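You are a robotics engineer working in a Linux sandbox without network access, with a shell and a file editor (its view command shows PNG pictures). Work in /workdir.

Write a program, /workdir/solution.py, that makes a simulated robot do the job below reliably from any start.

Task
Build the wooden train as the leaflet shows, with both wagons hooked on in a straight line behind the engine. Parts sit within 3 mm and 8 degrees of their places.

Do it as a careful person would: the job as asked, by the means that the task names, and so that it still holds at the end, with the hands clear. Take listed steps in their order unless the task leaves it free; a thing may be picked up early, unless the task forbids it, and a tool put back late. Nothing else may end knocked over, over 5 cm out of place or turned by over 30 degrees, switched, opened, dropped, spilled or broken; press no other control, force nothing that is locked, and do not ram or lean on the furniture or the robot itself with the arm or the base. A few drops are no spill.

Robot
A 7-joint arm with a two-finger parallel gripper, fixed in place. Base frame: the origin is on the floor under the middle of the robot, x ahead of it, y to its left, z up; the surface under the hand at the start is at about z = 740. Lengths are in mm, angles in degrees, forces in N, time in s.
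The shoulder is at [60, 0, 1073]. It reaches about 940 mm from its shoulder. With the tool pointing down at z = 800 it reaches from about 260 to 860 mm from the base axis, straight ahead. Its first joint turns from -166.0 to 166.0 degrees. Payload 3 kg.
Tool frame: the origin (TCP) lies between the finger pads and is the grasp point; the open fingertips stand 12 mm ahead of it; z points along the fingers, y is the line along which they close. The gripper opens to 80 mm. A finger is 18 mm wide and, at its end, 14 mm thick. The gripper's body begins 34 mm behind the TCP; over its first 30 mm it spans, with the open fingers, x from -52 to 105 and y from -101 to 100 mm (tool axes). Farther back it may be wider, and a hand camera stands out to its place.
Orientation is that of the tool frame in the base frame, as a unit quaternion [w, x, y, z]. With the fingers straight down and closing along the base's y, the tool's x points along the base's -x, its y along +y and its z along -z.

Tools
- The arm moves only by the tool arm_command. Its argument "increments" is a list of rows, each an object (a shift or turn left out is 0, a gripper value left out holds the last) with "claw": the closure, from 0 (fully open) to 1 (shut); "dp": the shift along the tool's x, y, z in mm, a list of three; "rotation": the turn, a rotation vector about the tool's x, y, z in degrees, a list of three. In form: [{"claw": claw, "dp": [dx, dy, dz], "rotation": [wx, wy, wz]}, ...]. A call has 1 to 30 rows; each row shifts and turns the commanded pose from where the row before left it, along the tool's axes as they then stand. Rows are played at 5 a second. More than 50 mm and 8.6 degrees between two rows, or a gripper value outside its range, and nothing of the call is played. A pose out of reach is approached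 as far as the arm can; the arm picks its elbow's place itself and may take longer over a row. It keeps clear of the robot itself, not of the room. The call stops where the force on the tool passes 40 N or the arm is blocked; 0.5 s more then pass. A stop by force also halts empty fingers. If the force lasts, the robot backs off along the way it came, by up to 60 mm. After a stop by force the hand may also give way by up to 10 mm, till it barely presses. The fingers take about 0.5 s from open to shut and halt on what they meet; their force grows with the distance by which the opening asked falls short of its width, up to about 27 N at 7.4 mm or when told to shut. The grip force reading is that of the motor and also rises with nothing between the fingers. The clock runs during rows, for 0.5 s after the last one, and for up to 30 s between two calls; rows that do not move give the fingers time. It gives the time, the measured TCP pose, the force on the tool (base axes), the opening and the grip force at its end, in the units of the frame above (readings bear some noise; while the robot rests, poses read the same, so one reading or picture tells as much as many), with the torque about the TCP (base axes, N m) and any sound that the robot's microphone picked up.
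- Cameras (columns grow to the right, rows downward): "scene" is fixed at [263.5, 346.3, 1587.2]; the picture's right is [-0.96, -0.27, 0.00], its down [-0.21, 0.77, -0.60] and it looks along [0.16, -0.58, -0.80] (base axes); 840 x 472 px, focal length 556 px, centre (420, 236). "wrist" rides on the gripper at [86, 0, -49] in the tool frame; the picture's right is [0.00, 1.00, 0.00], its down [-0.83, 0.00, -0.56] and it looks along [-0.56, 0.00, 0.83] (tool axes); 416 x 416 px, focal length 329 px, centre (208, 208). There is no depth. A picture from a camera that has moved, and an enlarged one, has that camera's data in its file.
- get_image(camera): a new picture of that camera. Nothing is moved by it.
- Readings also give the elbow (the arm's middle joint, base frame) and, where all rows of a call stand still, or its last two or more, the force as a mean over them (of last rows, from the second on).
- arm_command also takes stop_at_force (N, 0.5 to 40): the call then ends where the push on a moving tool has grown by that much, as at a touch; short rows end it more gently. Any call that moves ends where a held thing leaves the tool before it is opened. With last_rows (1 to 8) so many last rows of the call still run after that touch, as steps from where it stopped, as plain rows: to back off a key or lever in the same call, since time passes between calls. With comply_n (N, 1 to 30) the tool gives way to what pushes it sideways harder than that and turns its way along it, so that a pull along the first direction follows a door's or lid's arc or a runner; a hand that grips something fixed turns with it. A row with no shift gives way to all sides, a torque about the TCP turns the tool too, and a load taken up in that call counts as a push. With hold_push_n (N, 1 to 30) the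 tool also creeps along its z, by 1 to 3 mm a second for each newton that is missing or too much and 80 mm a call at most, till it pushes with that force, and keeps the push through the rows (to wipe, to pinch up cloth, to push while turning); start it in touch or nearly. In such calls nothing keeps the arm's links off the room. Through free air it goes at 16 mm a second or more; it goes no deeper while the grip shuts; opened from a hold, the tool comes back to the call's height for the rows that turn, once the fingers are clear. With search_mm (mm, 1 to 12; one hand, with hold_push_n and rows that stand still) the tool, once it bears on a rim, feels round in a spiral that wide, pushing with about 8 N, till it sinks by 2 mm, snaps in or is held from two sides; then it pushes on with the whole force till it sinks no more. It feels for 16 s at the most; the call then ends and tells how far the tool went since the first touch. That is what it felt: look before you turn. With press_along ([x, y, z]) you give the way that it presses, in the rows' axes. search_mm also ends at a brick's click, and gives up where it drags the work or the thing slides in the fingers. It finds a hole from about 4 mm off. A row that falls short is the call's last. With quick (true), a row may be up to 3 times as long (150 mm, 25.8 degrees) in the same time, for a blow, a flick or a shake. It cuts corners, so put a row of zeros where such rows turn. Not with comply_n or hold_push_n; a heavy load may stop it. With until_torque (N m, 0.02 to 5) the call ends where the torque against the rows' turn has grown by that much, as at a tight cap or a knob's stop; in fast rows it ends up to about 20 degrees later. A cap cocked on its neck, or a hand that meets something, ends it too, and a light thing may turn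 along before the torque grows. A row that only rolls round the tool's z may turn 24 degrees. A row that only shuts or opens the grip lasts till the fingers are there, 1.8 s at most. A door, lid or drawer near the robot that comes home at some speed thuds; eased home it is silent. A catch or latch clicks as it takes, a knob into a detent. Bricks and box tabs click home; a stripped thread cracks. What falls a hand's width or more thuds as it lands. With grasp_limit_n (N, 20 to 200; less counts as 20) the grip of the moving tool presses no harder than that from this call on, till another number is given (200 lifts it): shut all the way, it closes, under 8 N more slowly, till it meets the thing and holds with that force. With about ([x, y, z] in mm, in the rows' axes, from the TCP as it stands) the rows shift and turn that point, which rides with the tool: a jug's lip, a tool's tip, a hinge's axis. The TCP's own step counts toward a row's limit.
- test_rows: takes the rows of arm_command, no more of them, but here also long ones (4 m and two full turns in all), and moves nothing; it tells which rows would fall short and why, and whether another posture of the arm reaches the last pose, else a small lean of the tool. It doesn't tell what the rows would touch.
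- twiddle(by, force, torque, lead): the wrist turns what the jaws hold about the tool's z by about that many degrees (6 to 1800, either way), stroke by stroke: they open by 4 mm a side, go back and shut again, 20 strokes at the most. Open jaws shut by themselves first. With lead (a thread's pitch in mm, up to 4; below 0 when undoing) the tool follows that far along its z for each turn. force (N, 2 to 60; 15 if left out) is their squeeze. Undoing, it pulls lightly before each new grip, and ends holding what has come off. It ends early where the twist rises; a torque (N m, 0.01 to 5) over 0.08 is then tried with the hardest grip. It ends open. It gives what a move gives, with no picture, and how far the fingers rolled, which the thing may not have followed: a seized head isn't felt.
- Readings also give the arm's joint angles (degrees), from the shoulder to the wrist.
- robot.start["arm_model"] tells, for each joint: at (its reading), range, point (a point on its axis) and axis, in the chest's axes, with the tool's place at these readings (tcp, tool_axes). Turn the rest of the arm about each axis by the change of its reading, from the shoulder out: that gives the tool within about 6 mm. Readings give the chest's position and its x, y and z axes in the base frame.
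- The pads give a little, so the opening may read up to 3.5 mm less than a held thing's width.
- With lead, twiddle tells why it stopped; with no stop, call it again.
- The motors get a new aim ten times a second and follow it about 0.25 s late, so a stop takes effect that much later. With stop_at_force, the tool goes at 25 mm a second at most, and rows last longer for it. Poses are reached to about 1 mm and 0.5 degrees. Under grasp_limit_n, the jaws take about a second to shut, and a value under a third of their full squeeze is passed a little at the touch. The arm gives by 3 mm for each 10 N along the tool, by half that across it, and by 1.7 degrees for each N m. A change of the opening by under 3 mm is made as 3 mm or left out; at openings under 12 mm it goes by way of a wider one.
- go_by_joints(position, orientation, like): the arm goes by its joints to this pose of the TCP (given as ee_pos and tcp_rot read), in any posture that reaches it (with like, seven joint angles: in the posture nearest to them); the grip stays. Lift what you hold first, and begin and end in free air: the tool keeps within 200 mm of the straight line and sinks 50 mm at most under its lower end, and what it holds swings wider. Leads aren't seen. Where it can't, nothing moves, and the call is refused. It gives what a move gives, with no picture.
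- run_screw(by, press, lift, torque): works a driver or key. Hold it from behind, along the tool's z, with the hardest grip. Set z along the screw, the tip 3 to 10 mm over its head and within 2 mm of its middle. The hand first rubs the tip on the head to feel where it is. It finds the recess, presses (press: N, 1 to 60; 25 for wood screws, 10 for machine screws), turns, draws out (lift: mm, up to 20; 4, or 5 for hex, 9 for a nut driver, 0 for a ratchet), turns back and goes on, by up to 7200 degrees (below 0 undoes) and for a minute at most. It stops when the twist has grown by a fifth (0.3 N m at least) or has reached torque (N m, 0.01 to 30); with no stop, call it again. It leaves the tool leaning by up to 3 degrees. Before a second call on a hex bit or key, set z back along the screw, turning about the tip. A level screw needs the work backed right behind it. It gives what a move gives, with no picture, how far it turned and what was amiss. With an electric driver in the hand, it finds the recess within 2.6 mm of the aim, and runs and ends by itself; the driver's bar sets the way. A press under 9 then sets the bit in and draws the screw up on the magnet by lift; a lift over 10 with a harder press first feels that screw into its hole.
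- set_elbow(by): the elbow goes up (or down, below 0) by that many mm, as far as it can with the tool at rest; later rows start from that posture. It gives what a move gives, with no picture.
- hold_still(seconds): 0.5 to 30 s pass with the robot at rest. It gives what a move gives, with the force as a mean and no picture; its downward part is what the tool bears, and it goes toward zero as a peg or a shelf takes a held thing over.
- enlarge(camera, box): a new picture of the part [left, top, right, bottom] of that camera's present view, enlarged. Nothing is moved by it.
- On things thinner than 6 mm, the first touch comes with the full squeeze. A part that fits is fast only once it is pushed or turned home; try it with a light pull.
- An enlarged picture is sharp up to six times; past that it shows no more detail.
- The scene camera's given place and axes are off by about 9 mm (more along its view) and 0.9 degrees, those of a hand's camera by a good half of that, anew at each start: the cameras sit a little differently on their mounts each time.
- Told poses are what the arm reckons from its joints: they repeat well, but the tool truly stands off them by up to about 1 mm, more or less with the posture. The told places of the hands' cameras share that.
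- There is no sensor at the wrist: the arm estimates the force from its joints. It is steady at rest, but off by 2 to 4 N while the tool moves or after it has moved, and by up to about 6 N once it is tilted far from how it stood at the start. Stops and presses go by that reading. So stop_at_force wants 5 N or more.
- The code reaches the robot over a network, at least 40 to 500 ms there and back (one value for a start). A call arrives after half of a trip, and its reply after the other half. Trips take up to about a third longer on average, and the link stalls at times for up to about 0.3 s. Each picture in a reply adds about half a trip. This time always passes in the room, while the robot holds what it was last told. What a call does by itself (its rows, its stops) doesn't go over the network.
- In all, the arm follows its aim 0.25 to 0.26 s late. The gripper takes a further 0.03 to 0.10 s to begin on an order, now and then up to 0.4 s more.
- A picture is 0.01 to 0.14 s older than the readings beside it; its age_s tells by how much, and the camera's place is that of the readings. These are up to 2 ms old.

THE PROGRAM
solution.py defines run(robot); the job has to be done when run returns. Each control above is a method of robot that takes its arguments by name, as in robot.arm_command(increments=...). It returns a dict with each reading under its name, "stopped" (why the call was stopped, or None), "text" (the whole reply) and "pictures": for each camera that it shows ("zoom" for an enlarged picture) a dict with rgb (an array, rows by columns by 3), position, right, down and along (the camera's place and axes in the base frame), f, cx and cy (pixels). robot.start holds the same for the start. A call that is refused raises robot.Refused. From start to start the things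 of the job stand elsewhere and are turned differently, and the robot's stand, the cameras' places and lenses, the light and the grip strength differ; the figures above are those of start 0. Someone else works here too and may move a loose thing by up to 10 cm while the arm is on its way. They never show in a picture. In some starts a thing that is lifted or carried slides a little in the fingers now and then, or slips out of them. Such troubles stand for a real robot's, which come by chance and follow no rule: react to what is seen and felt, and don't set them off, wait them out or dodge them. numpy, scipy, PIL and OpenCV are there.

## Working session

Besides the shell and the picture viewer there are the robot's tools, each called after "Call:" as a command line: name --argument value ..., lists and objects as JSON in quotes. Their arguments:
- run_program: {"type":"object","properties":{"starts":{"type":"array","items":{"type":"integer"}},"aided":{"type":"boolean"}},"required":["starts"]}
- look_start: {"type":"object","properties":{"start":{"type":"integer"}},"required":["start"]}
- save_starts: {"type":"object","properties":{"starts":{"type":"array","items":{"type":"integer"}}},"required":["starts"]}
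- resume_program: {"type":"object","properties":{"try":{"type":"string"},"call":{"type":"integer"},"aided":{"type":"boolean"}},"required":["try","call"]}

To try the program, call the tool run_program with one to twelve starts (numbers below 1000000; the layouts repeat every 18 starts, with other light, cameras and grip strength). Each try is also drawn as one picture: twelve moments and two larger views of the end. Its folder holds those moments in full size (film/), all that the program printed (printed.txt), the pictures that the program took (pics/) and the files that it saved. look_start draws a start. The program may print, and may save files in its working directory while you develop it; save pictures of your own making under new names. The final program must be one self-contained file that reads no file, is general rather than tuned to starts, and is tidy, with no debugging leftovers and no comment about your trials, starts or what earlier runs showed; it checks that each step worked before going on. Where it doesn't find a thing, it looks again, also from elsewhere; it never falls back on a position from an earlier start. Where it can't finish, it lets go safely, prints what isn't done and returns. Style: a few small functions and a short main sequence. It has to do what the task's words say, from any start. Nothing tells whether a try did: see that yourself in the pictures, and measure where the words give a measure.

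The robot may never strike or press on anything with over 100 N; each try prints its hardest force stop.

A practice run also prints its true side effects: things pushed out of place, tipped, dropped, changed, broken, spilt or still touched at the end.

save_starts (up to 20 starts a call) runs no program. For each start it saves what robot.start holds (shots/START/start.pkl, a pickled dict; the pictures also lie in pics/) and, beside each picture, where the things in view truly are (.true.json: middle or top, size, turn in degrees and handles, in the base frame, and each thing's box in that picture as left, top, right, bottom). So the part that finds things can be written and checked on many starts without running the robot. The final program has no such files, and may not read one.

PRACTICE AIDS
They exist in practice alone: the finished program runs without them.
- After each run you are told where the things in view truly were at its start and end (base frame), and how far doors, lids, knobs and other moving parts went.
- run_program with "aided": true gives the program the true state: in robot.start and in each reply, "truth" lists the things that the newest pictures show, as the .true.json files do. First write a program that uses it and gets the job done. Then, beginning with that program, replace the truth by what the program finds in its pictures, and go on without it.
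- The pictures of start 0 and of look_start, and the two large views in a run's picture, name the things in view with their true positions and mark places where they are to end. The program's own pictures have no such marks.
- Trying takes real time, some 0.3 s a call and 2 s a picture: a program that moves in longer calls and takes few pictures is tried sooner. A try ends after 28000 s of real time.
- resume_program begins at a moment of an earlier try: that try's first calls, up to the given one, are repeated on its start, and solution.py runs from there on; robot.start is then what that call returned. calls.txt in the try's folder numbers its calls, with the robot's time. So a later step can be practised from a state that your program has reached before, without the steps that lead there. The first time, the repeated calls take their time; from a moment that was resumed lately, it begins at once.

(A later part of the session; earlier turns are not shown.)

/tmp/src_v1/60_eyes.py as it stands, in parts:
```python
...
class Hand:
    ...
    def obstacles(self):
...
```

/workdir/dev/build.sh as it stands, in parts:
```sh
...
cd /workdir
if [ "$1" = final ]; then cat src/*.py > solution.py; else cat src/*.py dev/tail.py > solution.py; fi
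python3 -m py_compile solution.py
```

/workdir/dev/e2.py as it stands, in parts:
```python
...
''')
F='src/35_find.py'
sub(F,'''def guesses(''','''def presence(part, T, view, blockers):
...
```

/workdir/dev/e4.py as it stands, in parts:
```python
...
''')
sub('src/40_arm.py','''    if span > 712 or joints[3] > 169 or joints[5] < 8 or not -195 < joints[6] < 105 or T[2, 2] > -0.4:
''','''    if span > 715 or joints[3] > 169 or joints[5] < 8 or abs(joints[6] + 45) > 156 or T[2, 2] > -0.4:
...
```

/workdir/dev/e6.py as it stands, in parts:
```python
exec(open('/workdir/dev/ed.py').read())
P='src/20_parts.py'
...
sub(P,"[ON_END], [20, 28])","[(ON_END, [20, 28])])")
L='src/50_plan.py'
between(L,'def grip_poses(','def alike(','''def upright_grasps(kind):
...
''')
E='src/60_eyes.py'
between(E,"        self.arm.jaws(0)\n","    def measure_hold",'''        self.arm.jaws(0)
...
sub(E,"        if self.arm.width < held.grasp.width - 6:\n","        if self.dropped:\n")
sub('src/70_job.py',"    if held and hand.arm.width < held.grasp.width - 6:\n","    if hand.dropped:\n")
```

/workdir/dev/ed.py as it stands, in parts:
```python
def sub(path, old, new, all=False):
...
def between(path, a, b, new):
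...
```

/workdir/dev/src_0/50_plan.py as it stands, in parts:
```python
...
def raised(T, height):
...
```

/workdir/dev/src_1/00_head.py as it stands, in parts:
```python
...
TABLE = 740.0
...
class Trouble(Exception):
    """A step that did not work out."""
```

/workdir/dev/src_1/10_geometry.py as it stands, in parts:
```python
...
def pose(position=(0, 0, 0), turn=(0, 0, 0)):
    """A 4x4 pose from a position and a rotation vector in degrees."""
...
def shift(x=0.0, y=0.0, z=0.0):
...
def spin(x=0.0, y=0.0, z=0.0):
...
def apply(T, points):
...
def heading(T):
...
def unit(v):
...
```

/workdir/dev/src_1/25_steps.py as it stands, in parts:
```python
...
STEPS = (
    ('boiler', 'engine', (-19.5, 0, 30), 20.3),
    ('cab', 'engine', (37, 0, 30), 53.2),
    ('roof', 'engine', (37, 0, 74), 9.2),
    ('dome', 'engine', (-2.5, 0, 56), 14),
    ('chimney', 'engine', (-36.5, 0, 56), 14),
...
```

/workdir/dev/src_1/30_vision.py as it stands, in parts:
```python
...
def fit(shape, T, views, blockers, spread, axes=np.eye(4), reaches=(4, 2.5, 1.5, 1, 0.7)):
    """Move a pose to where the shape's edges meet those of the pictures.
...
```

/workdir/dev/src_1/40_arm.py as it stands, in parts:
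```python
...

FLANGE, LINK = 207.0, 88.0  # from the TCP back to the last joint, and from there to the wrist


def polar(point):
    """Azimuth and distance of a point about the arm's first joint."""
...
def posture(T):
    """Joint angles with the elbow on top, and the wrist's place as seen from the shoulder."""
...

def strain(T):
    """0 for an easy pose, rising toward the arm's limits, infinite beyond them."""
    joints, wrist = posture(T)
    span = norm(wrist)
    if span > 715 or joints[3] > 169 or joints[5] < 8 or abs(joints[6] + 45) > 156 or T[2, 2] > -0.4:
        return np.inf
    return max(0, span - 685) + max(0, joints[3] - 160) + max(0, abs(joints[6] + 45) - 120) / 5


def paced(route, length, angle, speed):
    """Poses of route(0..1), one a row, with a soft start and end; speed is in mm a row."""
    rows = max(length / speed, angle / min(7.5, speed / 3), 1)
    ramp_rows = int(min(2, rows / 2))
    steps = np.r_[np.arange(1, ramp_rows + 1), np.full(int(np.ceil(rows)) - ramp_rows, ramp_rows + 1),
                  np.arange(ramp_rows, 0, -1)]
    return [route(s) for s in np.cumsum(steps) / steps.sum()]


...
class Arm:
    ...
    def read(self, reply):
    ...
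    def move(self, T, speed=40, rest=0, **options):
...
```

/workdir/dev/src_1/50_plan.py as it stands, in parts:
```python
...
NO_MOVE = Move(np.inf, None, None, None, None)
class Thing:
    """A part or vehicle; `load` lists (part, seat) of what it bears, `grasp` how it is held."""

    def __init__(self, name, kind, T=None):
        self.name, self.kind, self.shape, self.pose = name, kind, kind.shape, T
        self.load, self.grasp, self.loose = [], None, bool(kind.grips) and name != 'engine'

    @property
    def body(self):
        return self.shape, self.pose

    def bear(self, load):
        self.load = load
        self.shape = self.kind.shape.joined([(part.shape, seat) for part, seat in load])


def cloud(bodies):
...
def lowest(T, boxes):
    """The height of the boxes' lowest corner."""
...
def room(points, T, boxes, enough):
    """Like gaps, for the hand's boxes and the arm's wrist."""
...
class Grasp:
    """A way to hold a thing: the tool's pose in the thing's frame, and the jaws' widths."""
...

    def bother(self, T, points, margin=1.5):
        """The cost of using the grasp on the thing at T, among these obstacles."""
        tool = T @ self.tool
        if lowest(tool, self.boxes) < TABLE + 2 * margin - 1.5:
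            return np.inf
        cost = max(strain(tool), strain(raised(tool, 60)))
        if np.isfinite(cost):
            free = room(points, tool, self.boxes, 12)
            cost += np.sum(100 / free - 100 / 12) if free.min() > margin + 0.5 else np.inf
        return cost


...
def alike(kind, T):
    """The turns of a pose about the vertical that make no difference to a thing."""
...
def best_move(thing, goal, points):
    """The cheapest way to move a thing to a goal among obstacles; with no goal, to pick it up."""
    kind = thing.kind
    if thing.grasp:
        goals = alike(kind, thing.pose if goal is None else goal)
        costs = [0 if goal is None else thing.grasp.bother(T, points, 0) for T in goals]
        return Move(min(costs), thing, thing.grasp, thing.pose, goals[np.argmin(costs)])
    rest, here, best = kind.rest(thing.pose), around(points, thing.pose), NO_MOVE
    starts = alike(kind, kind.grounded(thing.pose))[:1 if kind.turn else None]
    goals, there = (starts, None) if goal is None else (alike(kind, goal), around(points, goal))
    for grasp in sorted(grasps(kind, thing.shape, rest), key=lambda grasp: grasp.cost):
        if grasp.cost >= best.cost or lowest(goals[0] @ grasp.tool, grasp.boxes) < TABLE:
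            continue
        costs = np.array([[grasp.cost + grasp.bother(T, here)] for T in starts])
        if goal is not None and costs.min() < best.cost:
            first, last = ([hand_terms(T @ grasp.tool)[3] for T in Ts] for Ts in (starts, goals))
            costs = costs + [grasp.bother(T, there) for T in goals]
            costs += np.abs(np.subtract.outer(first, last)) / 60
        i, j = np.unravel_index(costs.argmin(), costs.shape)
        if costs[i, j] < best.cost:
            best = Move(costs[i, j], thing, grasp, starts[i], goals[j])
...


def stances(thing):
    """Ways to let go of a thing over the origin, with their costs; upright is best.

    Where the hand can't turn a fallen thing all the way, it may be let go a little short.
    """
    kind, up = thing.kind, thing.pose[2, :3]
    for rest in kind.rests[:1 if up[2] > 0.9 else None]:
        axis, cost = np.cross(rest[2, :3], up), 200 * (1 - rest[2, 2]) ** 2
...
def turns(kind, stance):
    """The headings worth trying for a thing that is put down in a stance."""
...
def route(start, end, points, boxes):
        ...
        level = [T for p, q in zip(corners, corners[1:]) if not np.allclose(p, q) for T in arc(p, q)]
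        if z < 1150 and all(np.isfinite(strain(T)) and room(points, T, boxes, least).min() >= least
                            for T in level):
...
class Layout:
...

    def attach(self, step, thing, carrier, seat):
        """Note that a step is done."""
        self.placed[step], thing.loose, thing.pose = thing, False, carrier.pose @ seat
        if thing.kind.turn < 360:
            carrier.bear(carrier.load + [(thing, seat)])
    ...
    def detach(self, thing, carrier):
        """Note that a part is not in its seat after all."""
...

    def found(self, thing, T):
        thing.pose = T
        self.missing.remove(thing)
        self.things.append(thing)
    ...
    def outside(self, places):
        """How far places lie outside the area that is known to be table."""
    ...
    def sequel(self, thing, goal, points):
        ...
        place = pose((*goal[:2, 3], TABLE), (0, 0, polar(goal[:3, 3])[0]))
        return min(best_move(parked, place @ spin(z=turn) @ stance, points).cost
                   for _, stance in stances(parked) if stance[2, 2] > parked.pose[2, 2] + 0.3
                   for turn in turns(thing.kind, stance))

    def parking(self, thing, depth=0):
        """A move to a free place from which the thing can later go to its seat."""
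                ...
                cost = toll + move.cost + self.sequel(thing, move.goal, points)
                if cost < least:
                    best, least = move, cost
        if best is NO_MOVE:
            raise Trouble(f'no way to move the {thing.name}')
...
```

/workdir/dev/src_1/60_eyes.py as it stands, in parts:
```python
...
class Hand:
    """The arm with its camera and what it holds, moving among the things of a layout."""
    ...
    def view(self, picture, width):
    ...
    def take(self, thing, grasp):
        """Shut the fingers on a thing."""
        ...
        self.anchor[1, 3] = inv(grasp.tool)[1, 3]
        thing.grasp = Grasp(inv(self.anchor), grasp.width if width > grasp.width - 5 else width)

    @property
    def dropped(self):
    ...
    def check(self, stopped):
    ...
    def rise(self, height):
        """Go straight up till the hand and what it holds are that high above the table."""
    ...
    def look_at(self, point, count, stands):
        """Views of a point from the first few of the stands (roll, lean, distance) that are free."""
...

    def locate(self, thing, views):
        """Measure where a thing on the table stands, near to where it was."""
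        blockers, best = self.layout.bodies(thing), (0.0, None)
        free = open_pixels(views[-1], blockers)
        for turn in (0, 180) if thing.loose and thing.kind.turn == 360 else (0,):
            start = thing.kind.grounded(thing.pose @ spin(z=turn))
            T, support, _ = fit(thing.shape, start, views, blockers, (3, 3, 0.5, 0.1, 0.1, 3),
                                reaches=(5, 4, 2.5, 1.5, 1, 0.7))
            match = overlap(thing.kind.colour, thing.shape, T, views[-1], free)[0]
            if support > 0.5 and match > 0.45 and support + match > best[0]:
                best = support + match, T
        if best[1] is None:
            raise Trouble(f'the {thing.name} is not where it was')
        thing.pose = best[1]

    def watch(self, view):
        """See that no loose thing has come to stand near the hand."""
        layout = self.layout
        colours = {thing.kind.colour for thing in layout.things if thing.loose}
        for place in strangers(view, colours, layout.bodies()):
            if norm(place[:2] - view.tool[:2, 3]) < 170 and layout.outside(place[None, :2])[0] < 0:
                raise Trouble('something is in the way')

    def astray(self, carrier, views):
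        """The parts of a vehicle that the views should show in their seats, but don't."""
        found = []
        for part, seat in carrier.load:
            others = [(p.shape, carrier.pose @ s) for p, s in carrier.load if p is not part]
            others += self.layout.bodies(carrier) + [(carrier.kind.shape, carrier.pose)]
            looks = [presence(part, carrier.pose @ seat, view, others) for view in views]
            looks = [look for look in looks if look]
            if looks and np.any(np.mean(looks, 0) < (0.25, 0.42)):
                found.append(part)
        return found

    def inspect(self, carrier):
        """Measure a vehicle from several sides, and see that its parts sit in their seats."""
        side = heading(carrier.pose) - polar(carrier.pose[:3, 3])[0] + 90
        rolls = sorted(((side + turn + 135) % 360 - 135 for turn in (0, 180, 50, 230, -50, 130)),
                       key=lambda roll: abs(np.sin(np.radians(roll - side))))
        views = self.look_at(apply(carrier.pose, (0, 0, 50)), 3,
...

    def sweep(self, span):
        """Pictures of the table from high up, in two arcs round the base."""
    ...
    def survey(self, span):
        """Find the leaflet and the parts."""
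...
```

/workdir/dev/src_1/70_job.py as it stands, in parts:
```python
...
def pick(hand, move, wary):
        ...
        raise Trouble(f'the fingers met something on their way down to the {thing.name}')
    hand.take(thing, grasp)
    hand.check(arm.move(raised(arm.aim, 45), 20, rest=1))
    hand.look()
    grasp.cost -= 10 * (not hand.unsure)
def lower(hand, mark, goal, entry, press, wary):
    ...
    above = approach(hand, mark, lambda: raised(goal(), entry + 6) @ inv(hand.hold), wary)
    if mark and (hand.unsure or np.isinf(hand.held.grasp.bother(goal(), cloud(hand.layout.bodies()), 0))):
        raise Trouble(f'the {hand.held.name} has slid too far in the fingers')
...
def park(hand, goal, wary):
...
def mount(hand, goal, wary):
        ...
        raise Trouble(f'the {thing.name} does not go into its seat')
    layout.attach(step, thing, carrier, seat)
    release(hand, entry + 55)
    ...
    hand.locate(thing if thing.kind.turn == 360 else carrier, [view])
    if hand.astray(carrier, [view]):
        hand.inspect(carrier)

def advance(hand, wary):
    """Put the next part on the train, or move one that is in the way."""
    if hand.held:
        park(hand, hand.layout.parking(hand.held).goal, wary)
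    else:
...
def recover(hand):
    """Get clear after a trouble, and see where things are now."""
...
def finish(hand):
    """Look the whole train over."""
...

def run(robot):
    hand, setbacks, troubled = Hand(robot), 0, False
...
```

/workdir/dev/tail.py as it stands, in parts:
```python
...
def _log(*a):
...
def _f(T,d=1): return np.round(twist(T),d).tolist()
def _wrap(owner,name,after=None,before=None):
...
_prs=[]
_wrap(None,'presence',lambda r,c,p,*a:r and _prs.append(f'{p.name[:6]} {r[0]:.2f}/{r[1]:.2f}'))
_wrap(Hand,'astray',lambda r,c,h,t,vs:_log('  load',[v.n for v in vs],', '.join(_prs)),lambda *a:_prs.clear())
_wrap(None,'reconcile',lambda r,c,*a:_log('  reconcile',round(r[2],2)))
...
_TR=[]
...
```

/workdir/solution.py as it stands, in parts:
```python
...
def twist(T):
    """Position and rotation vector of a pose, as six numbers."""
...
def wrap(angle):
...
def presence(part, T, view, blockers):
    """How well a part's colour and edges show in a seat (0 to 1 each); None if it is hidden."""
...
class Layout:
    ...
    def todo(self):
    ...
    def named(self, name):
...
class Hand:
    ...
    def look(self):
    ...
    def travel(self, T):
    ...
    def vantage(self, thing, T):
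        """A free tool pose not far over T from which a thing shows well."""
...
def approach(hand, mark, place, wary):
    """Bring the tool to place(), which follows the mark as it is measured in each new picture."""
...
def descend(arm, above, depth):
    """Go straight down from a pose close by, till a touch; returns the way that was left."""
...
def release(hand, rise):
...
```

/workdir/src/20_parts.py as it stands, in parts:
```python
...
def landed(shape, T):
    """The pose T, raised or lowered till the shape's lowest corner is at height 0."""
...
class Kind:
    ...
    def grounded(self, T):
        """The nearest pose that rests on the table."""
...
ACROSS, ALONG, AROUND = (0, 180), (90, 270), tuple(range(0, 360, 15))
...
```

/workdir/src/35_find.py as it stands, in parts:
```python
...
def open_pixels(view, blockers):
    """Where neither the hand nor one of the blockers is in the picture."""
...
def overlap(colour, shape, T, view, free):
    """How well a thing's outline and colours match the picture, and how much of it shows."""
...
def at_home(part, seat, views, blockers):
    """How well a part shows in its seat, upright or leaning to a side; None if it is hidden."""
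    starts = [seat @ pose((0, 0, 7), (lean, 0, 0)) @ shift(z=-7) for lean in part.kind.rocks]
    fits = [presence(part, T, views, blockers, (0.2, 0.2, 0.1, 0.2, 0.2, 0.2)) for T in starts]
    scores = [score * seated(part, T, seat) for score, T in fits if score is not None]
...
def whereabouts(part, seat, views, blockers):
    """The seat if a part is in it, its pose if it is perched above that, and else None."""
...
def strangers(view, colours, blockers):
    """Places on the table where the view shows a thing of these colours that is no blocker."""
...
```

View /workdir/dev/a.png

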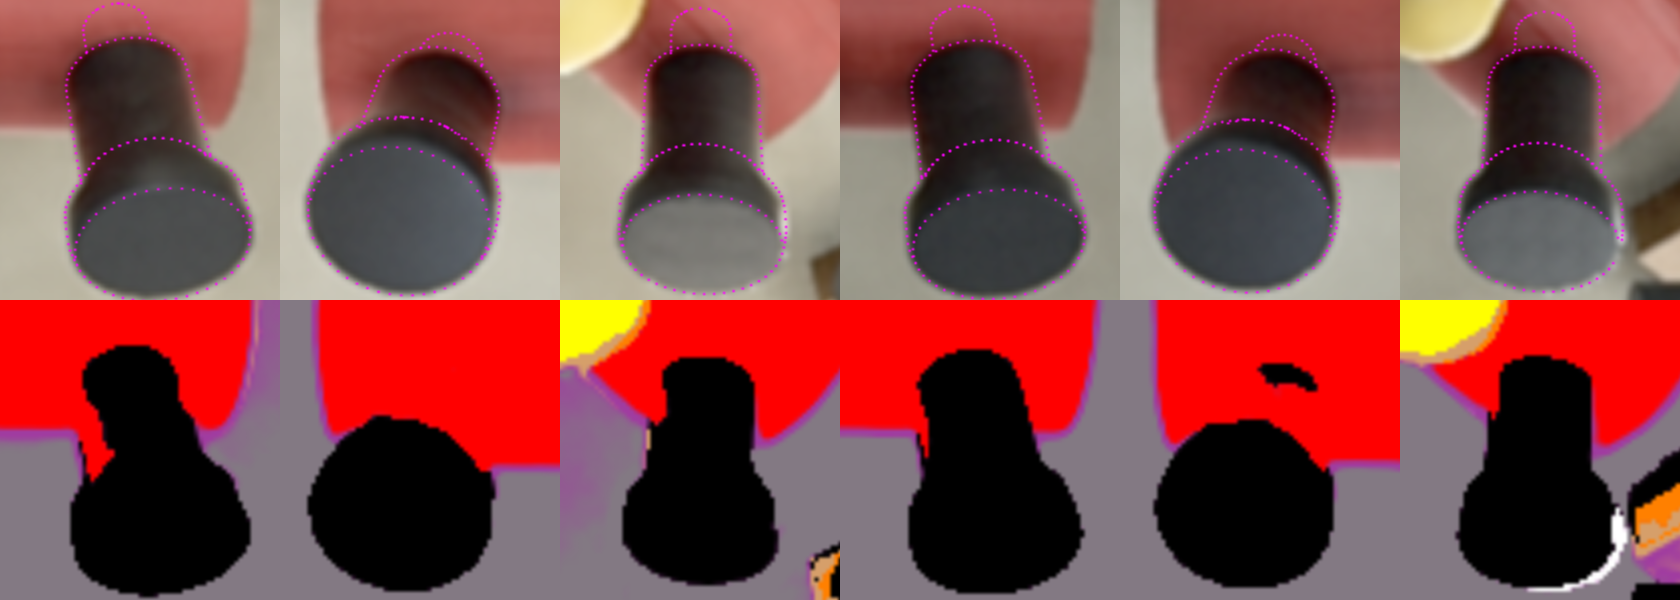

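```bash
cd /workdir && cat > /tmp/e3.py <<'EOF'
exec(open('/workdir/dev/ed.py').read())
sub('src/35_find.py','(0.2, 0.2, 0.1, 0.2, 0.2, 0.2))','(0.5, 0.5, 0.2, 1, 1, 0.5))')
between('src/40_arm.py','def strain(','def paced(','''def strain(T, leeway=0.0):
    """0 for an easy pose, rising toward the arm's limits, infinite beyond them."""
    joints, wrist = posture(T)
    span, roll, lean = norm(wrist), abs(joints[6] + 45), np.degrees(np.arccos(max(-1, -T[2, 2] - 1e-9)))
    if max(span - 715, joints[3] - 169, 8 - joints[5], roll - 156, (lean - 63) / 2) > leeway:
        return np.inf
    return max(0, span - 685) + max(0, joints[3] - 160) + max(0, roll - 120) / 5


''')
sub('src/50_plan.py','''    """A part or vehicle; `load` lists (part, seat) of what it bears, `grasp` how it is held."""
''','''    """A part or vehicle; `load` lists (part, seat) of what it bears, `grasp` how it is held.

    It is `loose` till it is in its place, and `perched` if it stands askew above that place.
    """
''')
sub('src/50_plan.py','''bool(kind.grips) and name != 'engine'
''','''bool(kind.grips) and name != 'engine'
        self.perched = False
''')
sub('src/50_plan.py','''    def bother(self, T, points, margin=1.5):
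        """The cost of using the grasp on the thing at T, among these obstacles."""
        tool = T @ self.tool
        if lowest(tool, self.boxes) < TABLE + 2 * margin - 1.5:
            return np.inf
        cost = max(strain(tool), strain(raised(tool, 60)))
        if np.isfinite(cost):
            free = room(points, tool, self.boxes, 12)
            cost += np.sum(100 / free - 100 / 12) if free.min() > margin + 0.5 else np.inf
''','''    def bother(self, T, points, leeway=0.0):
        """The cost of using the grasp on the thing at T, among these obstacles."""
        tool = T @ self.tool
        if lowest(tool, self.boxes) < TABLE + 1.5 - leeway:
            return np.inf
        cost = max(strain(tool, leeway), strain(raised(tool, 60), leeway))
        if np.isfinite(cost):
            free = room(points, tool, self.boxes, 12)
            cost += np.sum(100 / free - 100 / 12) if free.min() > 2 - leeway / 2 else np.inf
''')
sub('src/50_plan.py','thing.grasp.bother(T, points, 0)','thing.grasp.bother(T, points, LEEWAY - 1)')
sub('src/70_job.py','cloud(hand.layout.bodies()), 0))','cloud(hand.layout.bodies()), LEEWAY))')
sub('src/40_arm.py','''to the wrist
''','''to the wrist
LEEWAY = 3.0  # how far a move under way may pass the limits that a plan has to keep
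''')
sub('src/50_plan.py','np.isfinite(strain(T)) and room(points, T, boxes, least)','np.isfinite(strain(T, LEEWAY)) and room(points, T, boxes, least)')
sub('src/50_plan.py','''    starts = alike(kind, kind.grounded(thing.pose))[:1 if kind.turn else None]
''','''    start = thing.pose if thing.perched else kind.grounded(thing.pose)
    starts = [start] if kind.turn or rest else [start @ spin(z=turn) for turn in AROUND]
''')
sub('src/50_plan.py','''    Where the hand can't turn a fallen thing all the way, it may be let go a little short.
    """
    kind, up = thing.kind, thing.pose[2, :3]
''','''    Where the hand can't turn a fallen thing all the way, it may be let go a little short. As a
    last resort, a held thing is put down as it hangs from the upright hand.
    """
    kind, up = thing.kind, thing.pose[2, :3]
    if thing.grasp:
        hanging = spin(y=180) @ inv(thing.grasp.tool)
        yield 500, landed(thing.shape, shift(*-hanging[:3, 3]) @ hanging)
''')
sub('src/50_plan.py','''    def attach(self, step, thing, carrier, seat):
        """Note that a step is done."""
        self.placed[step], thing.loose, thing.pose = thing, False, carrier.pose @ seat
''','''    def attach(self, step, thing, carrier):
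        """Note that a step is done."""
        seat = shift(*STEPS[step][2])
        self.placed[step], thing.loose, thing.pose = thing, False, carrier.pose @ seat
''')
sub('src/50_plan.py','''    def found(self, thing, T):
        thing.pose = T
''','''    def found(self, thing, T, perched=False):
        thing.pose, thing.perched = T, perched
''')
sub('src/50_plan.py','''        return min(best_move(parked, place @ spin(z=turn) @ stance, points).cost
                   for _, stance in stances(parked) if stance[2, 2] > parked.pose[2, 2] + 0.3
                   for turn in turns(thing.kind, stance))''','''        return min([1000] + [best_move(parked, place @ spin(z=turn) @ stance, points).cost
                             for _, stance in stances(parked) if stance[2, 2] > parked.pose[2, 2] + 0.3
                             for turn in turns(thing.kind, stance)])''')
sub('src/50_plan.py','''                if cost < least:
                    best, least = move, cost
        if best is NO_MOVE:''','''                if cost < least and (cost < 1000 or thing.grasp):
                    best, least = move, cost
        if best is NO_MOVE:''')
between('src/60_eyes.py','    def locate(','    def sweep(','''    def locate(self, thing, views):
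        """Measure where a thing stands, near to where it was."""
        blockers, best = self.layout.bodies(thing), (1.05, None)
        free = open_pixels(views[-1], blockers)
        spread = (1, 1, 0.5, 1, 1, 1) if thing.perched else (3, 3, 0.5, 0.1, 0.1, 3)
        for turn in (0, 180) if thing.loose and thing.kind.turn == 360 else (0,):
            start = thing.pose if thing.perched else thing.kind.grounded(thing.pose @ spin(z=turn))
            T, support, _ = fit(thing.shape, start, views, blockers, spread,
                                reaches=(5, 4, 2.5, 1.5, 1, 0.7))
            match = overlap(thing.kind.colour, thing.shape, T, views[-1], free)[0]
            if support > 0.35 and match > 0.2 and support + match > best[0]:
                best = support + match, T
        if best[1] is None:
            raise Trouble(f'the {thing.name} is not where it was')
        thing.pose = best[1]

    def watch(self, view):
        """See that no loose thing has come to stand near the hand."""
        layout = self.layout
        colours = {thing.kind.colour for thing in layout.things if thing.loose}
        for place in strangers(view, colours, layout.bodies()):
            near = norm(place[:2] - view.tool[:2, 3]) < 170 and layout.outside(place[None, :2])[0] < 0
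            if near and norm(cloud(layout.fixtures)[:, :2] - place[:2], axis=1).min() > 25:
                raise Trouble('something is in the way')

    def seats(self, carrier):
        """For each part of a vehicle: the part, its seat, and the bodies that may hide it."""
        bodies = self.layout.bodies(carrier) + [(carrier.kind.shape, carrier.pose)]
        return [(part, carrier.pose @ seat,
                 bodies + [(p.shape, carrier.pose @ s) for p, s in carrier.load if p is not part])
                for part, seat in carrier.load]

    def in_order(self, carrier, view):
        """Does the view leave no doubt about those parts of a vehicle that it shows?"""
        scores = [at_home(part, seat, [view], others) for part, seat, others in self.seats(carrier)]
        return all(score is None or score > 0.6 for score in scores)

    def inspect(self, carrier):
        """Measure a vehicle from several sides, and see that its parts sit in their seats."""
        side = heading(carrier.pose) - polar(carrier.pose[:3, 3])[0] + 90
        rolls = sorted(((side + turn + 135) % 360 - 135 for turn in (0, 180, 50, 230, -50, 130)),
                       key=lambda roll: abs(np.sin(np.radians(roll - side))))
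        views = self.look_at(apply(carrier.pose, (0, 0, 50)), 3,
                             [(roll, lean, 210) for lean in (0, 25) for roll in rolls])
        if not views:
            raise Trouble(f'cannot look at the {carrier.name}')
        self.locate(carrier, views)
        for part, seat, others in self.seats(carrier):
            T = whereabouts(part, seat, views, others)
            if T is not seat:
                self.layout.detach(part, carrier)
                if T is not None:
                    self.layout.found(part, T, perched=True)

''')
sub('src/60_eyes.py','''        thing.grasp = Grasp(inv(self.anchor), grasp.width if width > grasp.width - 5 else width)
''','''        thing.grasp = Grasp(inv(self.anchor), grasp.width if width > grasp.width - 5 else width)
        thing.perched = False
''')
sub('src/70_job.py','''    hand.take(thing, grasp)
    hand.check(arm.move(raised(arm.aim, 45), 20, rest=1))
''','''    out = unit((0, 0, 1) + thing.perched * thing.pose[:3, 2])
    hand.take(thing, grasp)
    hand.check(arm.move(shift(*45 * out) @ arm.aim, 20, rest=1))
''')
sub('src/70_job.py','layout.attach(step, thing, carrier, seat)','layout.attach(step, thing, carrier)')
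sub('src/70_job.py','''    if hand.astray(carrier, [view]):
''','''    if any(thing.kind.rocks) or not hand.in_order(carrier, view):
''')
sub('src/70_job.py','''    if hand.held:
        park(hand, hand.layout.parking(hand.held).goal, wary)''','''    if hand.held:
        park(hand, hand.layout.parking(hand.held).goal, wary)''')
between('src/70_job.py','def run(robot):',None,'''def give_up(hand):
    """Put down what is held, and say what is not done."""
    for _ in range(3):
        try:
            if hand.held:
                recover(hand) if hand.dropped else advance(hand, False)
        except Trouble:
            hand.rise(110)
    print('Not done:', ', '.join(STEPS[step][0] for step in hand.layout.todo) or 'the last check')


def run(robot):
    hand, setbacks, troubled = Hand(robot), 0, False
    layout = hand.layout
    for _ in range(100):
        try:
            if hand.layout.area is None:
                hand.survey(45 + 15 * min(setbacks, 2))
            elif troubled or any(thing.kind.grips for thing in hand.layout.missing):
                recover(hand)
            if hand.layout.todo:
                advance(hand, not troubled)
            if not hand.layout.todo:
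                finish(hand)
            if not hand.layout.todo:
                break
            troubled = False
        except Trouble:
            setbacks, troubled = setbacks + 1, True
            if setbacks > 12:
                break
    hand.rise(150)
''')
sub('src/70_job.py',"    layout = hand.layout\n    for _ in range(100)","    for _ in range(100)")
sub('dev/tail.py',"""_wrap(None,'presence',lambda r,c,p,*a:r and _prs.append(f'{p.name[:6]} {r[0]:.2f}/{r[1]:.2f}'))
_wrap(Hand,'astray',lambda r,c,h,t,vs:_log('  load',[v.n for v in vs],', '.join(_prs)),lambda *a:_prs.clear())""",
"""_wrap(None,'at_home',lambda r,c,p,*a:r is not None and _prs.append(f'{p.name[:6]} {r:.2f}'))
_wrap(None,'whereabouts',lambda r,c,p,seat,*a:r is seat or (_TR.append(f'{p.name} {"gone" if r is None else "perched"}'),_log('ASTRAY',p.name,r is not None and _f(inv(seat)@r))))
_wrap(Hand,'in_order',lambda r,c,h,t,v:_log('  load',v.n,', '.join(_prs)),lambda *a:_prs.clear())
_wrap(Hand,'inspect',lambda r,c,h,t:_log('  inspected',_N[0],', '.join(_prs)),lambda *a:_prs.clear())""")
EOF
python3 /tmp/e3.py; cat dev/t_fall.py; cat dev/t_plan.py
```

```text
__name__='x'; exec(open('/workdir/dev/t_plan.py').read())
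ims=[]
for n,name,rest,until in eval(sys.argv[2]):
    rng=np.random.default_rng([int(sys.argv[1]),n,rest]); step=[s[0] for s in STEPS].index(name); L=make(n); play(L,max(until,step)); t0=time.time()
    if until>step:
        t=L.placed[step]; L.detach(t,L.named(STEPS[step][1])[0]); L.found(t,np.eye(4))
    t=L.named(name)[0]; P=cloud(L.bodies(t)); c=L.named('engine')[0].pose[:2,3]
    while True:
        p=c+rng.normal(0,130,2); t.pose=pose((*p,740),(0,0,rng.uniform(0,360)))@shift(*-apply(t.kind.rests[rest],t.shape.centre)[:2])@t.kind.rests[rest]
        if cKDTree(P[:,:2]).query(cloud([t.body])[:,:2])[0].min()>3 and L.outside(p[None])[0]<20: break
    im=draw_layout(L); cv2.circle(im,(int(350-(p[1]-L.area.points.mean(0)[1])*.6),int(300-(p[0]-L.area.points.mean(0)[0])*.6)),22,(255,0,255))
    spots=len(list(islice(L.spots(t),8))); pk=best_move(t,None,P).cost
    out=play(L,step+1 if name!='churn' else 15,True)
    print(n,name,rest,round(polar(p)[1]),f'spots {spots} pick {pk:.0f}',' | '.join(out[:6]),f'{time.time()-t0:.0f}s',flush=True)
    if 'TROUBLE' in out[-1]: ims.append(im[100:500,50:650])
if ims: montage(ims,min(2,len(ims)),f'dev/f{sys.argv[1]}.png')
exec(open('/workdir/dev/load.py').read())
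LEAF=leaflet()
def make(n):
    L=Layout(); K=L.kinds
    F=pickle.load(open(f'dev/found{n}.pkl','rb'))
    truth=json.load(open(f'shots/{n}/pics/000_scene.true.json'))['things']
    L.things=[Thing(NAMES[t['name']],K[NAMES[t['name']]],true_pose(t)) for t in truth if t['name'] in NAMES]+[Thing('lamp',K['lamp'],F[-1]),Thing('spare plank',K['spare plank'],F[-11])]
    L.area=ConvexHull(np.vstack([cloud([t.body for t in L.things])[:,:2],apply(F[0],[(0,-210,0),(0,210,0)])[:,:2]]))
    L.fixtures.append((LEAF,F[0])); L.missing=[]
    return L
def lean(T): return np.degrees(np.arccos(np.clip(-T[2,2],-1,1)))
def play(L,until=16,verbose=False):
    out=[]
    try:
      for it in range(30 if not verbose else 6):
        if not L.todo or L.todo[0]>=until: break
        m,final=L.next_move(); t=m.thing; a,b=lean(m.start@m.grasp.tool),lean(m.goal@m.grasp.tool)
        if not final: out.append(f'PARK {t.name} {m.cost:.0f} t{a:.0f}/{b:.0f} r{t.kind.rest(m.goal)} l{180-lean(m.goal):.0f}')
        elif m.cost>35 or max(a,b)>1 or verbose: out.append(f'{t.name} {m.cost:.0f} t{a:.0f}/{b:.0f}')
        t.pose=t.kind.grounded(m.goal)
        if final:
            c=L.named(STEPS[L.todo[0]][1])[0]; L.attach(L.todo[0],t,c,inv(c.pose)@m.goal)
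    except Trouble as e: out.append(f'TROUBLE {e}')
    return out
if __name__=='__main__':
  for n in map(int,sys.argv[1:]):
    t0=time.time(); L=make(n); out=play(L)
    print(n,len(L.placed),' | '.join(out),f'{time.time()-t0:.0f}s',flush=True)
```

```bash
cd /workdir && sed -i 's/L.attach(L.todo\[0\],t,c,inv(c.pose)@m.goal)/L.attach(L.todo[0],t,c)/' dev/t_plan.py && cat > dev/exp_tail.py <<'EOF'

# ======== experiment
_rng=np.random.default_rng(_pk.loads(_pk.dumps(int(_tm.time()*1000)%10**9))); _RES=[]; _T0=_tm.time()
def _truth(hand,name):
    n={'dome':'yellow steam dome','chimney':'black chimney'}[name]
    return next((t for t in hand.arm.robot.truth if t['name']==n),None)
def _centre(hand,goal,tol=0.3,ztol=0.6):
    for k in range(7):
        hand.look(); miss=goal[:3,3]-hand.held.pose[:3,3]
        if norm(miss[:2])<tol and abs(miss[2])<ztol or k==6: return k
        hand.arm.move(shift(*miss)@hand.arm.aim,rest=1)
_mount=mount
def mount(hand,goal,wary):
    layout,thing,step=hand.layout,hand.held,hand.layout.todo[0]; arm=hand.arm
    if thing.name not in ('dome','chimney'): return _mount(hand,goal,wary)
    carrier=layout.named('engine')[0]; home=shift(*STEPS[step][2]); turn=inv(carrier.pose@home)@goal
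    mode=_rng.choice(MODES) if thing.name==PART else 'hover'
    sgn=_rng.choice([-1,1]); rv={'side':(5*sgn,0,0),'along':(0,3.5*sgn,0)}.get(mode,(0,0,0))
    seat=home@pose((0,0,7+{'along':0.7,'side':0}.get(mode,0)),rv)@shift(z=-7)@turn
    G=lambda:carrier.pose@seat
    hand.travel(hand.vantage(carrier,raised(goal,20)@inv(hand.hold)))
    above=approach(hand,carrier,lambda:G()@shift(z=20)@inv(hand.hold),False); k=0
    if mode=='base': descend(arm,above,24)
    else:
        _centre(hand,G()@shift(z=17),0.5,2)
        arm.move(shift(*(G()[:3,3]+(0,0,0.8)-hand.held.pose[:3,3]))@arm.aim,4,rest=1,stop_at_force=7)
        k=_centre(hand,raised(G(),0.5),ztol=0.45)
        if mode in('press','side'): arm.move(raised(arm.aim,-1.8),4,rest=1)
    hand.look(); off=twist(inv(carrier.pose@seat@inv(turn))@thing.pose@inv(turn)); F=arm.reply['force'][2]
    if off[2]>2.5: arm.move(raised(arm.aim,40),10,rest=1); raise Trouble('not in')
    az=wrap(heading(arm.tool)-heading(carrier.pose)); before=carrier.pose
    layout.attach(step,thing,carrier); release(hand,69); view=hand.look()
    t=[_truth(hand,n) for n in ('dome','chimney')[:1+(thing.name=='chimney')]]
    ok=[bool(x and abs(x['centre'][2]-z)<2.5 and x['tilt']<12) for x,z in zip(t,(813,818))]
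    _log('EXP',thing.name,mode,sgn,'off',off[:5].round(1).tolist(),'k',k,'F',F,'az',round(az),'tilt',[x and x['tilt'] for x in t],'OK' if all(ok) else f'POP {ok}')
    _RES.append((thing.name,mode,all(ok)))
    if not all(ok): hand.inspect(carrier); return
    hand.locate(carrier,[view])
    if thing.name==PART:
        part,s,others=hand.seats(carrier)[-1]
        T=max((presence(part,s@pose((0,0,7),(l,0,0))@shift(z=-7),[view],others,(.5,.5,.2,1,1,.5)) for l in (0,6,-6)),key=lambda r:r[0] or 0)[1]
        layout.detach(thing,carrier); layout.found(thing,s,True); thing.again=True
_locate=Hand.locate
def _loc(h,thing,views):
    if getattr(thing,'again',0) and thing.perched:
        t=_truth(h,thing.name)
        if t and abs(t['centre'][2]-815.5)<5: return
        thing.again=False; _log('EXP late pop?',t)
    _locate(h,thing,views)
Hand.locate=_loc
_take=Hand.take
def _tk(h,thing,grasp):
    again=getattr(thing,'again',0) and thing.perched; thing.again=False
    try: _take(h,thing,grasp)
    except Trouble: _log('EXP miss at closing',again); raise
    if again: grasp.cost=0 if grasp.cost<15 else grasp.cost
Hand.take=_tk
def _run(robot):
    global PART
    hand,setbacks,troubled=Hand(robot),0,False; PART=PICK(robot)
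    while setbacks<5 and _tm.time()-_T0<LIMIT:
        try:
            if hand.layout.area is None: hand.survey(45)
            elif troubled or any(t.kind.grips for t in hand.layout.missing): recover(hand)
            n=len(_RES); advance(hand,False); troubled=False
            if len(_RES)>n: setbacks=0
        except Trouble: setbacks,troubled=setbacks+1,True
    print(PART,{m:f'{sum(not r[2] for r in _RES if r[:2]==(PART,m))}/{sum(r[:2]==(PART,m) for r in _RES)}' for m in MODES})
EOF
cat > dev/xb.sh <<'EOF'
#!/bin/sh
# xb.sh 'python settings' : experiment build
cd /workdir; (cat src/*.py dev/tail.py dev/exp_tail.py; echo "$1") > solution.py; python3 -m py_compile solution.py
EOF
chmod +x dev/xb.sh; (python3 dev/t_plan.py 0 3 4 7 & python3 dev/t_fall.py 1 "[(0,'dome',1,3),(2,'dome',1,5),(9,'chimney',1,4),(1,'chimney',1,4),(5,'dome',1,3)]"; wait) 2>&1 | cut -c1-260
```

```text
0 dome 1 395 spots 8 pick 120 PARK chimney 12 t12/12 r0 l0 | PARK dome 51 t24/60 r0 l6 | dome 35 t0/0 5s
0 16 boiler 22 t12/12 | roof 27 t12/12 | dome 56 t12/12 | chimney 15 t12/12 | PARK teal block 49 t12/12 r0 l0 | goods wagon 26 t24/24 | PARK orange block 25 t0/0 r0 l0 | PARK plank 27 t12/12 r0 l0 | teal block 23 t12/12 | plank 28 t12/12 | PARK lamp 0 t0/0 r0 
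2 dome 1 684 spots 8 pick 100 PARK teal block 1 t0/0 r0 l0 | PARK dome 51 t3/3 r1 l90 | PARK dome 57 t24/60 r0 l6 | dome 35 t0/0 12s
3 16 cab 29 t12/12 | PARK teal block 0 t0/0 r0 l0 | PARK orange block 27 t0/0 r0 l0 | white ring 36 t0/0 | plank 27 t12/12 | lamp 57 t12/12 13s
9 chimney 1 588 spots 8 pick 42 chimney 44 t23/60 1s
1 chimney 1 385 spots 8 pick 43 chimney 47 t23/60 1s
5 dome 1 388 spots 8 pick 46 PARK dome 46 t3/3 r1 l90 | PARK dome 75 t24/60 r0 l6 | dome 54 t12/12 11s
4 16 boiler 23 t12/12 | dome 55 t12/12 | PARK orange block 24 t12/12 r0 l0 | PARK teal block 13 t12/12 r0 l0 | PARK churn 0 t0/0 r0 l0 | PARK orange block 17 t12/12 r0 l0 | white ring 103 t53/53 | teal block 18 t12/12 | plank 36 t12/12 19s
7 16 roof 51 t35/35 | dome 40 t0/0 | chimney 15 t12/12 | goods wagon 48 t35/35 | plank 28 t12/12 | PARK lamp 0 t0/0 r0 l0 9s
```

```bash
cd /workdir && dev/xb.sh "MODES=['base','hover','press','side','along']; PICK=lambda r:'dome'; LIMIT=1800"
```

```text
(no output)
```

Call:
run_program --starts '[9,1,16,17]' --aided true

```text
start 9: the program ran to its end; ended at 898 s after 609 calls; force stops 1, the hardest at 40 N; side effects: none; picture: runs/054_start9/film.png
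truly, at the start (base frame, mm): toy engine middle [665.0, -37.0, 787.0], turned -112.0 degrees; red boiler block middle [449.0, 18.0, 760.0], turned -151.0 degrees; black chimney middle [830.0, -59.0, 762.0], turned -171.0 degrees; yellow steam dome middle [610.0, 115.0, 757.0], turned -82.0 degrees; yellow cab block middle [790.0, -115.0, 762.0], turned -77.0 degrees; black cab roof middle [519.0, -88.0, 748.0], turned -85.0 degrees; goods wagon middle [685.0, -471.0, 788.0], turned -92.0 degrees; orange long block middle [478.0, -389.0, 751.0], turned -2.0 degrees; white round block middle [675.0, -193.0, 751.0], turned 177.0 degrees; teal long block middle [784.0, 23.0, 751.0], turned 150.0 degrees; yellow round block middle [515.0, -487.0, 751.0], turned 140.0 degrees; green plank middle [508.0, 123.0, 746.0], turned 19.0 degrees; milk wagon middle [601.0, -513.0, 767.0], turned -96.0 degrees; toy milk churn middle [774.0, -172.0, 763.0], turned -71.0 degrees; toy milk churn middle [442.0, -180.0, 763.0], turned -147.0 degrees; toy milk churn middle [425.0, -481.0, 763.0], turned 5.0 degrees
truly, at the end (base frame, mm): toy engine middle [668.0, -34.0, 787.0], turned -112.0 degrees; red boiler block middle [681.0, -3.0, 790.0], turned -113.0 degrees; black chimney middle [830.0, -59.0, 762.0], turned -171.0 degrees; yellow steam dome middle [677.0, -24.0, 818.0], turned -74.0 degrees; yellow cab block middle [660.0, -55.0, 792.0], turned -112.0 degrees; black cab roof middle [659.0, -56.0, 821.0], turned -112.0 degrees; goods wagon middle [685.0, -471.0, 788.0], turned -92.0 degrees; orange long block middle [468.0, -61.0, 751.0], turned -8.0 degrees; white round block middle [675.0, -193.0, 751.0], turned 177.0 degrees; teal long block middle [784.0, 23.0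, 751.0], turned 150.0 degrees; yellow round block middle [515.0, -487.0, 751.0], turned 140.0 degrees; green plank middle [508.0, 123.0, 746.0], turned 19.0 degrees; milk wagon middle [601.0, -513.0, 767.0], turned -96.0 degrees; toy milk churn middle [774.0, -172.0, 763.0], turned -71.0 degrees; toy milk churn middle [442.0, -180.0, 763.0], turned -147.0 degrees; toy milk churn middle [425.0, -481.0, 763.0], turned 5.0 degrees
dome {'base': '0/3', 'hover': '1/4', 'press': '0/3', 'side': '0/2', 'along': '0/1'}
done 3 real 843 cpu 63 ['dome gone', '3:the fingers missed the dome', '3:the dome is not where it was', '3:the dome is not where it was', '3:the dome is not where it was', '3:the dome is not where it was']

start 1: the program ran to its end; ended at 1261 s after 809 calls; force stops 0; side effects: none; picture: runs/054_start1/film.png
truly, at the start (base frame, mm): toy engine middle [564.0, -131.0, 787.0], turned -80.0 degrees; red boiler block middle [586.0, 196.0, 760.0], turned -171.0 degrees; black chimney middle [445.0, -56.0, 762.0], turned 53.0 degrees; yellow steam dome middle [596.0, -280.0, 757.0], turned 13.0 degrees; yellow cab block middle [678.0, -184.0, 762.0], turned 176.0 degrees; black cab roof middle [396.0, 166.0, 748.0], turned 176.0 degrees; goods wagon middle [677.0, -534.0, 788.0], turned -110.0 degrees; orange long block middle [669.0, -24.0, 751.0], turned -9.0 degrees; white round block middle [415.0, -293.0, 751.0], turned -163.0 degrees; teal long block middle [391.0, 15.0, 751.0], turned -89.0 degrees; yellow round block middle [387.0, -413.0, 751.0], turned 122.0 degrees; green plank middle [348.0, -139.0, 746.0], turned -106.0 degrees; milk wagon middle [453.0, -585.0, 767.0], turned -59.0 degrees; toy milk churn middle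 [512.0, -421.0, 763.0], turned -13.0 degrees; toy milk churn middle [347.0, -288.0, 763.0], turned 157.0 degrees; toy milk churn middle [569.0, -458.0, 763.0], turned 34.0 degrees
truly, at the end (base frame, mm): toy engine middle [566.0, -145.0, 787.0], turned -80.0 degrees; red boiler block middle [560.0, -112.0, 790.0], turned 101.0 degrees; black chimney middle [555.0, -95.0, 818.0], turned 55.0 degrees; yellow steam dome middle [562.0, -128.0, 813.0], turned 56.0 degrees; yellow cab block middle [570.0, -168.0, 792.0], turned 99.0 degrees; black cab roof middle [570.0, -168.0, 821.0], turned 99.0 degrees; goods wagon middle [589.0, -283.0, 788.0], turned -81.0 degrees; orange long block middle [586.0, -266.0, 781.0], turned -81.0 degrees; white round block middle [595.0, -320.0, 781.0], turned 176.0 degrees; teal long block middle [459.0, -50.0, 753.0], turned -76.0 degrees; yellow round block middle [584.0, -247.0, 803.0], turned 145.0 degrees; green plank middle [348.0, -139.0, 746.0], turned -106.0 degrees; milk wagon middle [453.0, -585.0, 767.0], turned -59.0 degrees; toy milk churn middle [512.0, -421.0, 763.0], turned -13.0 degrees; toy milk churn middle [347.0, -288.0, 763.0], turned 157.0 degrees; toy milk churn middle [569.0, -458.0, 763.0], turned 34.0 degrees
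dome {'base': '0/0', 'hover': '1/2', 'press': '0/1', 'side': '0/0', 'along': '0/2'}
done 9 real 1103 cpu 137 ['dome gone', '4:the dome is not where it was', '5:the engine is not where it was', '5:cannot find: engine', '5:cannot find: engine', '6:the arm stopped: stopped in row 5: the held thing ', '9:the arm stopped: stopped in row 10: the held thing']

start 16: the program ran to its end; ended at 736 s after 513 calls; force stops 0; side effects: none; picture: runs/054_start16/film.png
truly, at the start (base frame, mm): toy engine middle [460.0, 377.0, 787.0], turned -51.0 degrees; red boiler block middle [502.0, 555.0, 760.0], turned -113.0 degrees; black chimney middle [310.0, 233.0, 762.0], turned -79.0 degrees; yellow steam dome middle [565.0, 227.0, 757.0], turned 144.0 degrees; yellow cab block middle [571.0, 405.0, 762.0], turned 157.0 degrees; black cab roof middle [411.0, 223.0, 748.0], turned 54.0 degrees; goods wagon middle [877.0, 58.0, 788.0], turned -7.0 degrees; orange long block middle [341.0, 312.0, 751.0], turned -20.0 degrees; white round block middle [504.0, 195.0, 751.0], turned 34.0 degrees; teal long block middle [585.0, 144.0, 751.0], turned 87.0 degrees; yellow round block middle [728.0, 301.0, 751.0], turned -173.0 degrees; green plank middle [176.0, 455.0, 746.0], turned 48.0 degrees; milk wagon middle [699.0, -61.0, 767.0], turned -47.0 degrees; toy milk churn middle [685.0, 96.0, 763.0], turned 66.0 degrees; toy milk churn middle [758.0, 201.0, 763.0], turned -28.0 degrees; toy milk churn middle [645.0, -132.0, 763.0], turned -136.0 degrees
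truly, at the end (base frame, mm): toy engine middle [526.0, 300.0, 787.0], turned -48.0 degrees; red boiler block middle [503.0, 324.0, 790.0], turned -48.0 degrees; yellow steam dome middle [516.0, 312.0, 813.0], turned 177.0 degrees; yellow cab block middle [541.0, 283.0, 792.0], turned 132.0 degrees; black cab roof middle [541.0, 283.0, 821.0], turned 133.0 degrees; goods wagon middle [618.0, 195.0, 788.0], turned -48.0 degrees; orange long block middle [606.0, 209.0, 781.0], turned -48.0 degrees; white round block middle [644.0, 167.0, 781.0], turned 135.0 degrees; teal long block middle [631.0, 182.0, 803.0], turned -48.0 degrees; green plank middle [619.0, 195.0, 820.0], turned -48.0 degrees; milk wagon middle [722.0, 80.0, 767.0], turned -48.0 degrees; toy milk churn middle [722.0, 80.0, 793.0], turned 43.0 degrees; toy milk churn middle [697.0, 108.0, 793.0], turned -28.0 degrees; toy milk churn middle [747.0, 53.0, 793.0], turned -123.0 degrees; orange tail lamp middle [774.0, 22.0, 776.0], turned -106.0 degrees; milk wagon rear wheel middle [747.0, 52.0, 757.0], turned to 7.5 degrees (shut 0.0, open 360.0)
truly, parts that move: milk wagon rear wheel turns from 0 (shut) to 360 (open) degrees: 7.5 at the start, 7.5 to 7.5 on the way, 7.5 at the end
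CRASH move()
                  ~~~~~~~~~~~~~~~~~~~~~^^
  File "solution.py", line 1724, in new
    r=old(*a,**k)
  File "solution.py", line 1188, in next_move
    step, loose = self.todo[0], [thing for thing in self.things if thing.loose]
                  ~~~~~~~~~^^^
IndexError: list index out of range

done 16 real 700 cpu 77 ['4:the engine is not where it was', '5:the engine is not where it was', '10:the plank is not where it was']

start 17: the program ran to its end; ended at 920 s after 641 calls; force stops 0; side effects: none; picture: runs/054_start17/film.png
truly, at the start (base frame, mm): toy engine middle [479.0, 432.0, 787.0], turned -50.0 degrees; red boiler block middle [578.0, 611.0, 760.0], turned 24.0 degrees; black chimney middle [521.0, 546.0, 762.0], turned -143.0 degrees; yellow steam dome middle [416.0, 376.0, 757.0], turned 142.0 degrees; yellow cab block middle [257.0, 664.0, 762.0], turned 108.0 degrees; black cab roof middle [288.0, 371.0, 748.0], turned -47.0 degrees; goods wagon middle [917.0, 146.0, 788.0], turned -53.0 degrees; orange long block middle [609.0, 367.0, 751.0], turned 87.0 degrees; white round block middle [414.0, 294.0, 751.0], turned -1.0 degrees; teal long block middle [573.0, 28.0, 751.0], turned -61.0 degrees; yellow round block middle [575.0, 448.0, 751.0], turned 59.0 degrees; green plank middle [313.0, 460.0, 746.0], turned -42.0 degrees; milk wagon middle [699.0, 67.0, 767.0], turned -25.0 degrees; toy milk churn middle [710.0, -87.0, 763.0], turned 75.0 degrees; toy milk churn middle [467.0, 255.0, 763.0], turned 57.0 degrees; toy milk churn middle [727.0, 370.0, 763.0], turned 53.0 degrees
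truly, at the end (base frame, mm): toy engine middle [490.0, 420.0, 787.0], turned -50.0 degrees; red boiler block middle [468.0, 446.0, 790.0], turned 130.0 degrees; black chimney middle [310.0, 548.0, 750.0], turned 64.0 degrees; yellow steam dome middle [359.0, 491.0, 756.0], turned -93.0 degrees; yellow cab block middle [504.0, 403.0, 792.0], turned 130.0 degrees; black cab roof middle [505.0, 403.0, 821.0], turned -50.0 degrees; goods wagon middle [917.0, 146.0, 788.0], turned -53.0 degrees; orange long block middle [609.0, 367.0, 751.0], turned 87.0 degrees; white round block middle [497.0, 124.0, 751.0], turned -29.0 degrees; teal long block middle [573.0, 28.0, 751.0], turned -61.0 degrees; yellow round block middle [575.0, 448.0, 751.0], turned 59.0 degrees; green plank middle [313.0, 460.0, 746.0], turned -42.0 degrees; milk wagon middle [699.0, 67.0, 767.0], turned -25.0 degrees; toy milk churn middle [710.0, -87.0, 763.0], turned 75.0 degrees; toy milk churn middle [468.0, 215.0, 763.0], turned 48.0 degrees; toy milk churn middle [727.0, 370.0, 763.0], turned 53.0 degrees
dome {'base': '0/0', 'hover': '0/4', 'press': '0/0', 'side': '1/4', 'along': '1/3'}
done 3 real 931 cpu 95 ['4:the engine is not where it was', 'dome gone', 'chimney gone', 'dome gone', '3:no way to move the plank', '3:no way to move the plank', '3:no way to move the plank', '3:no way to move the plank']
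```

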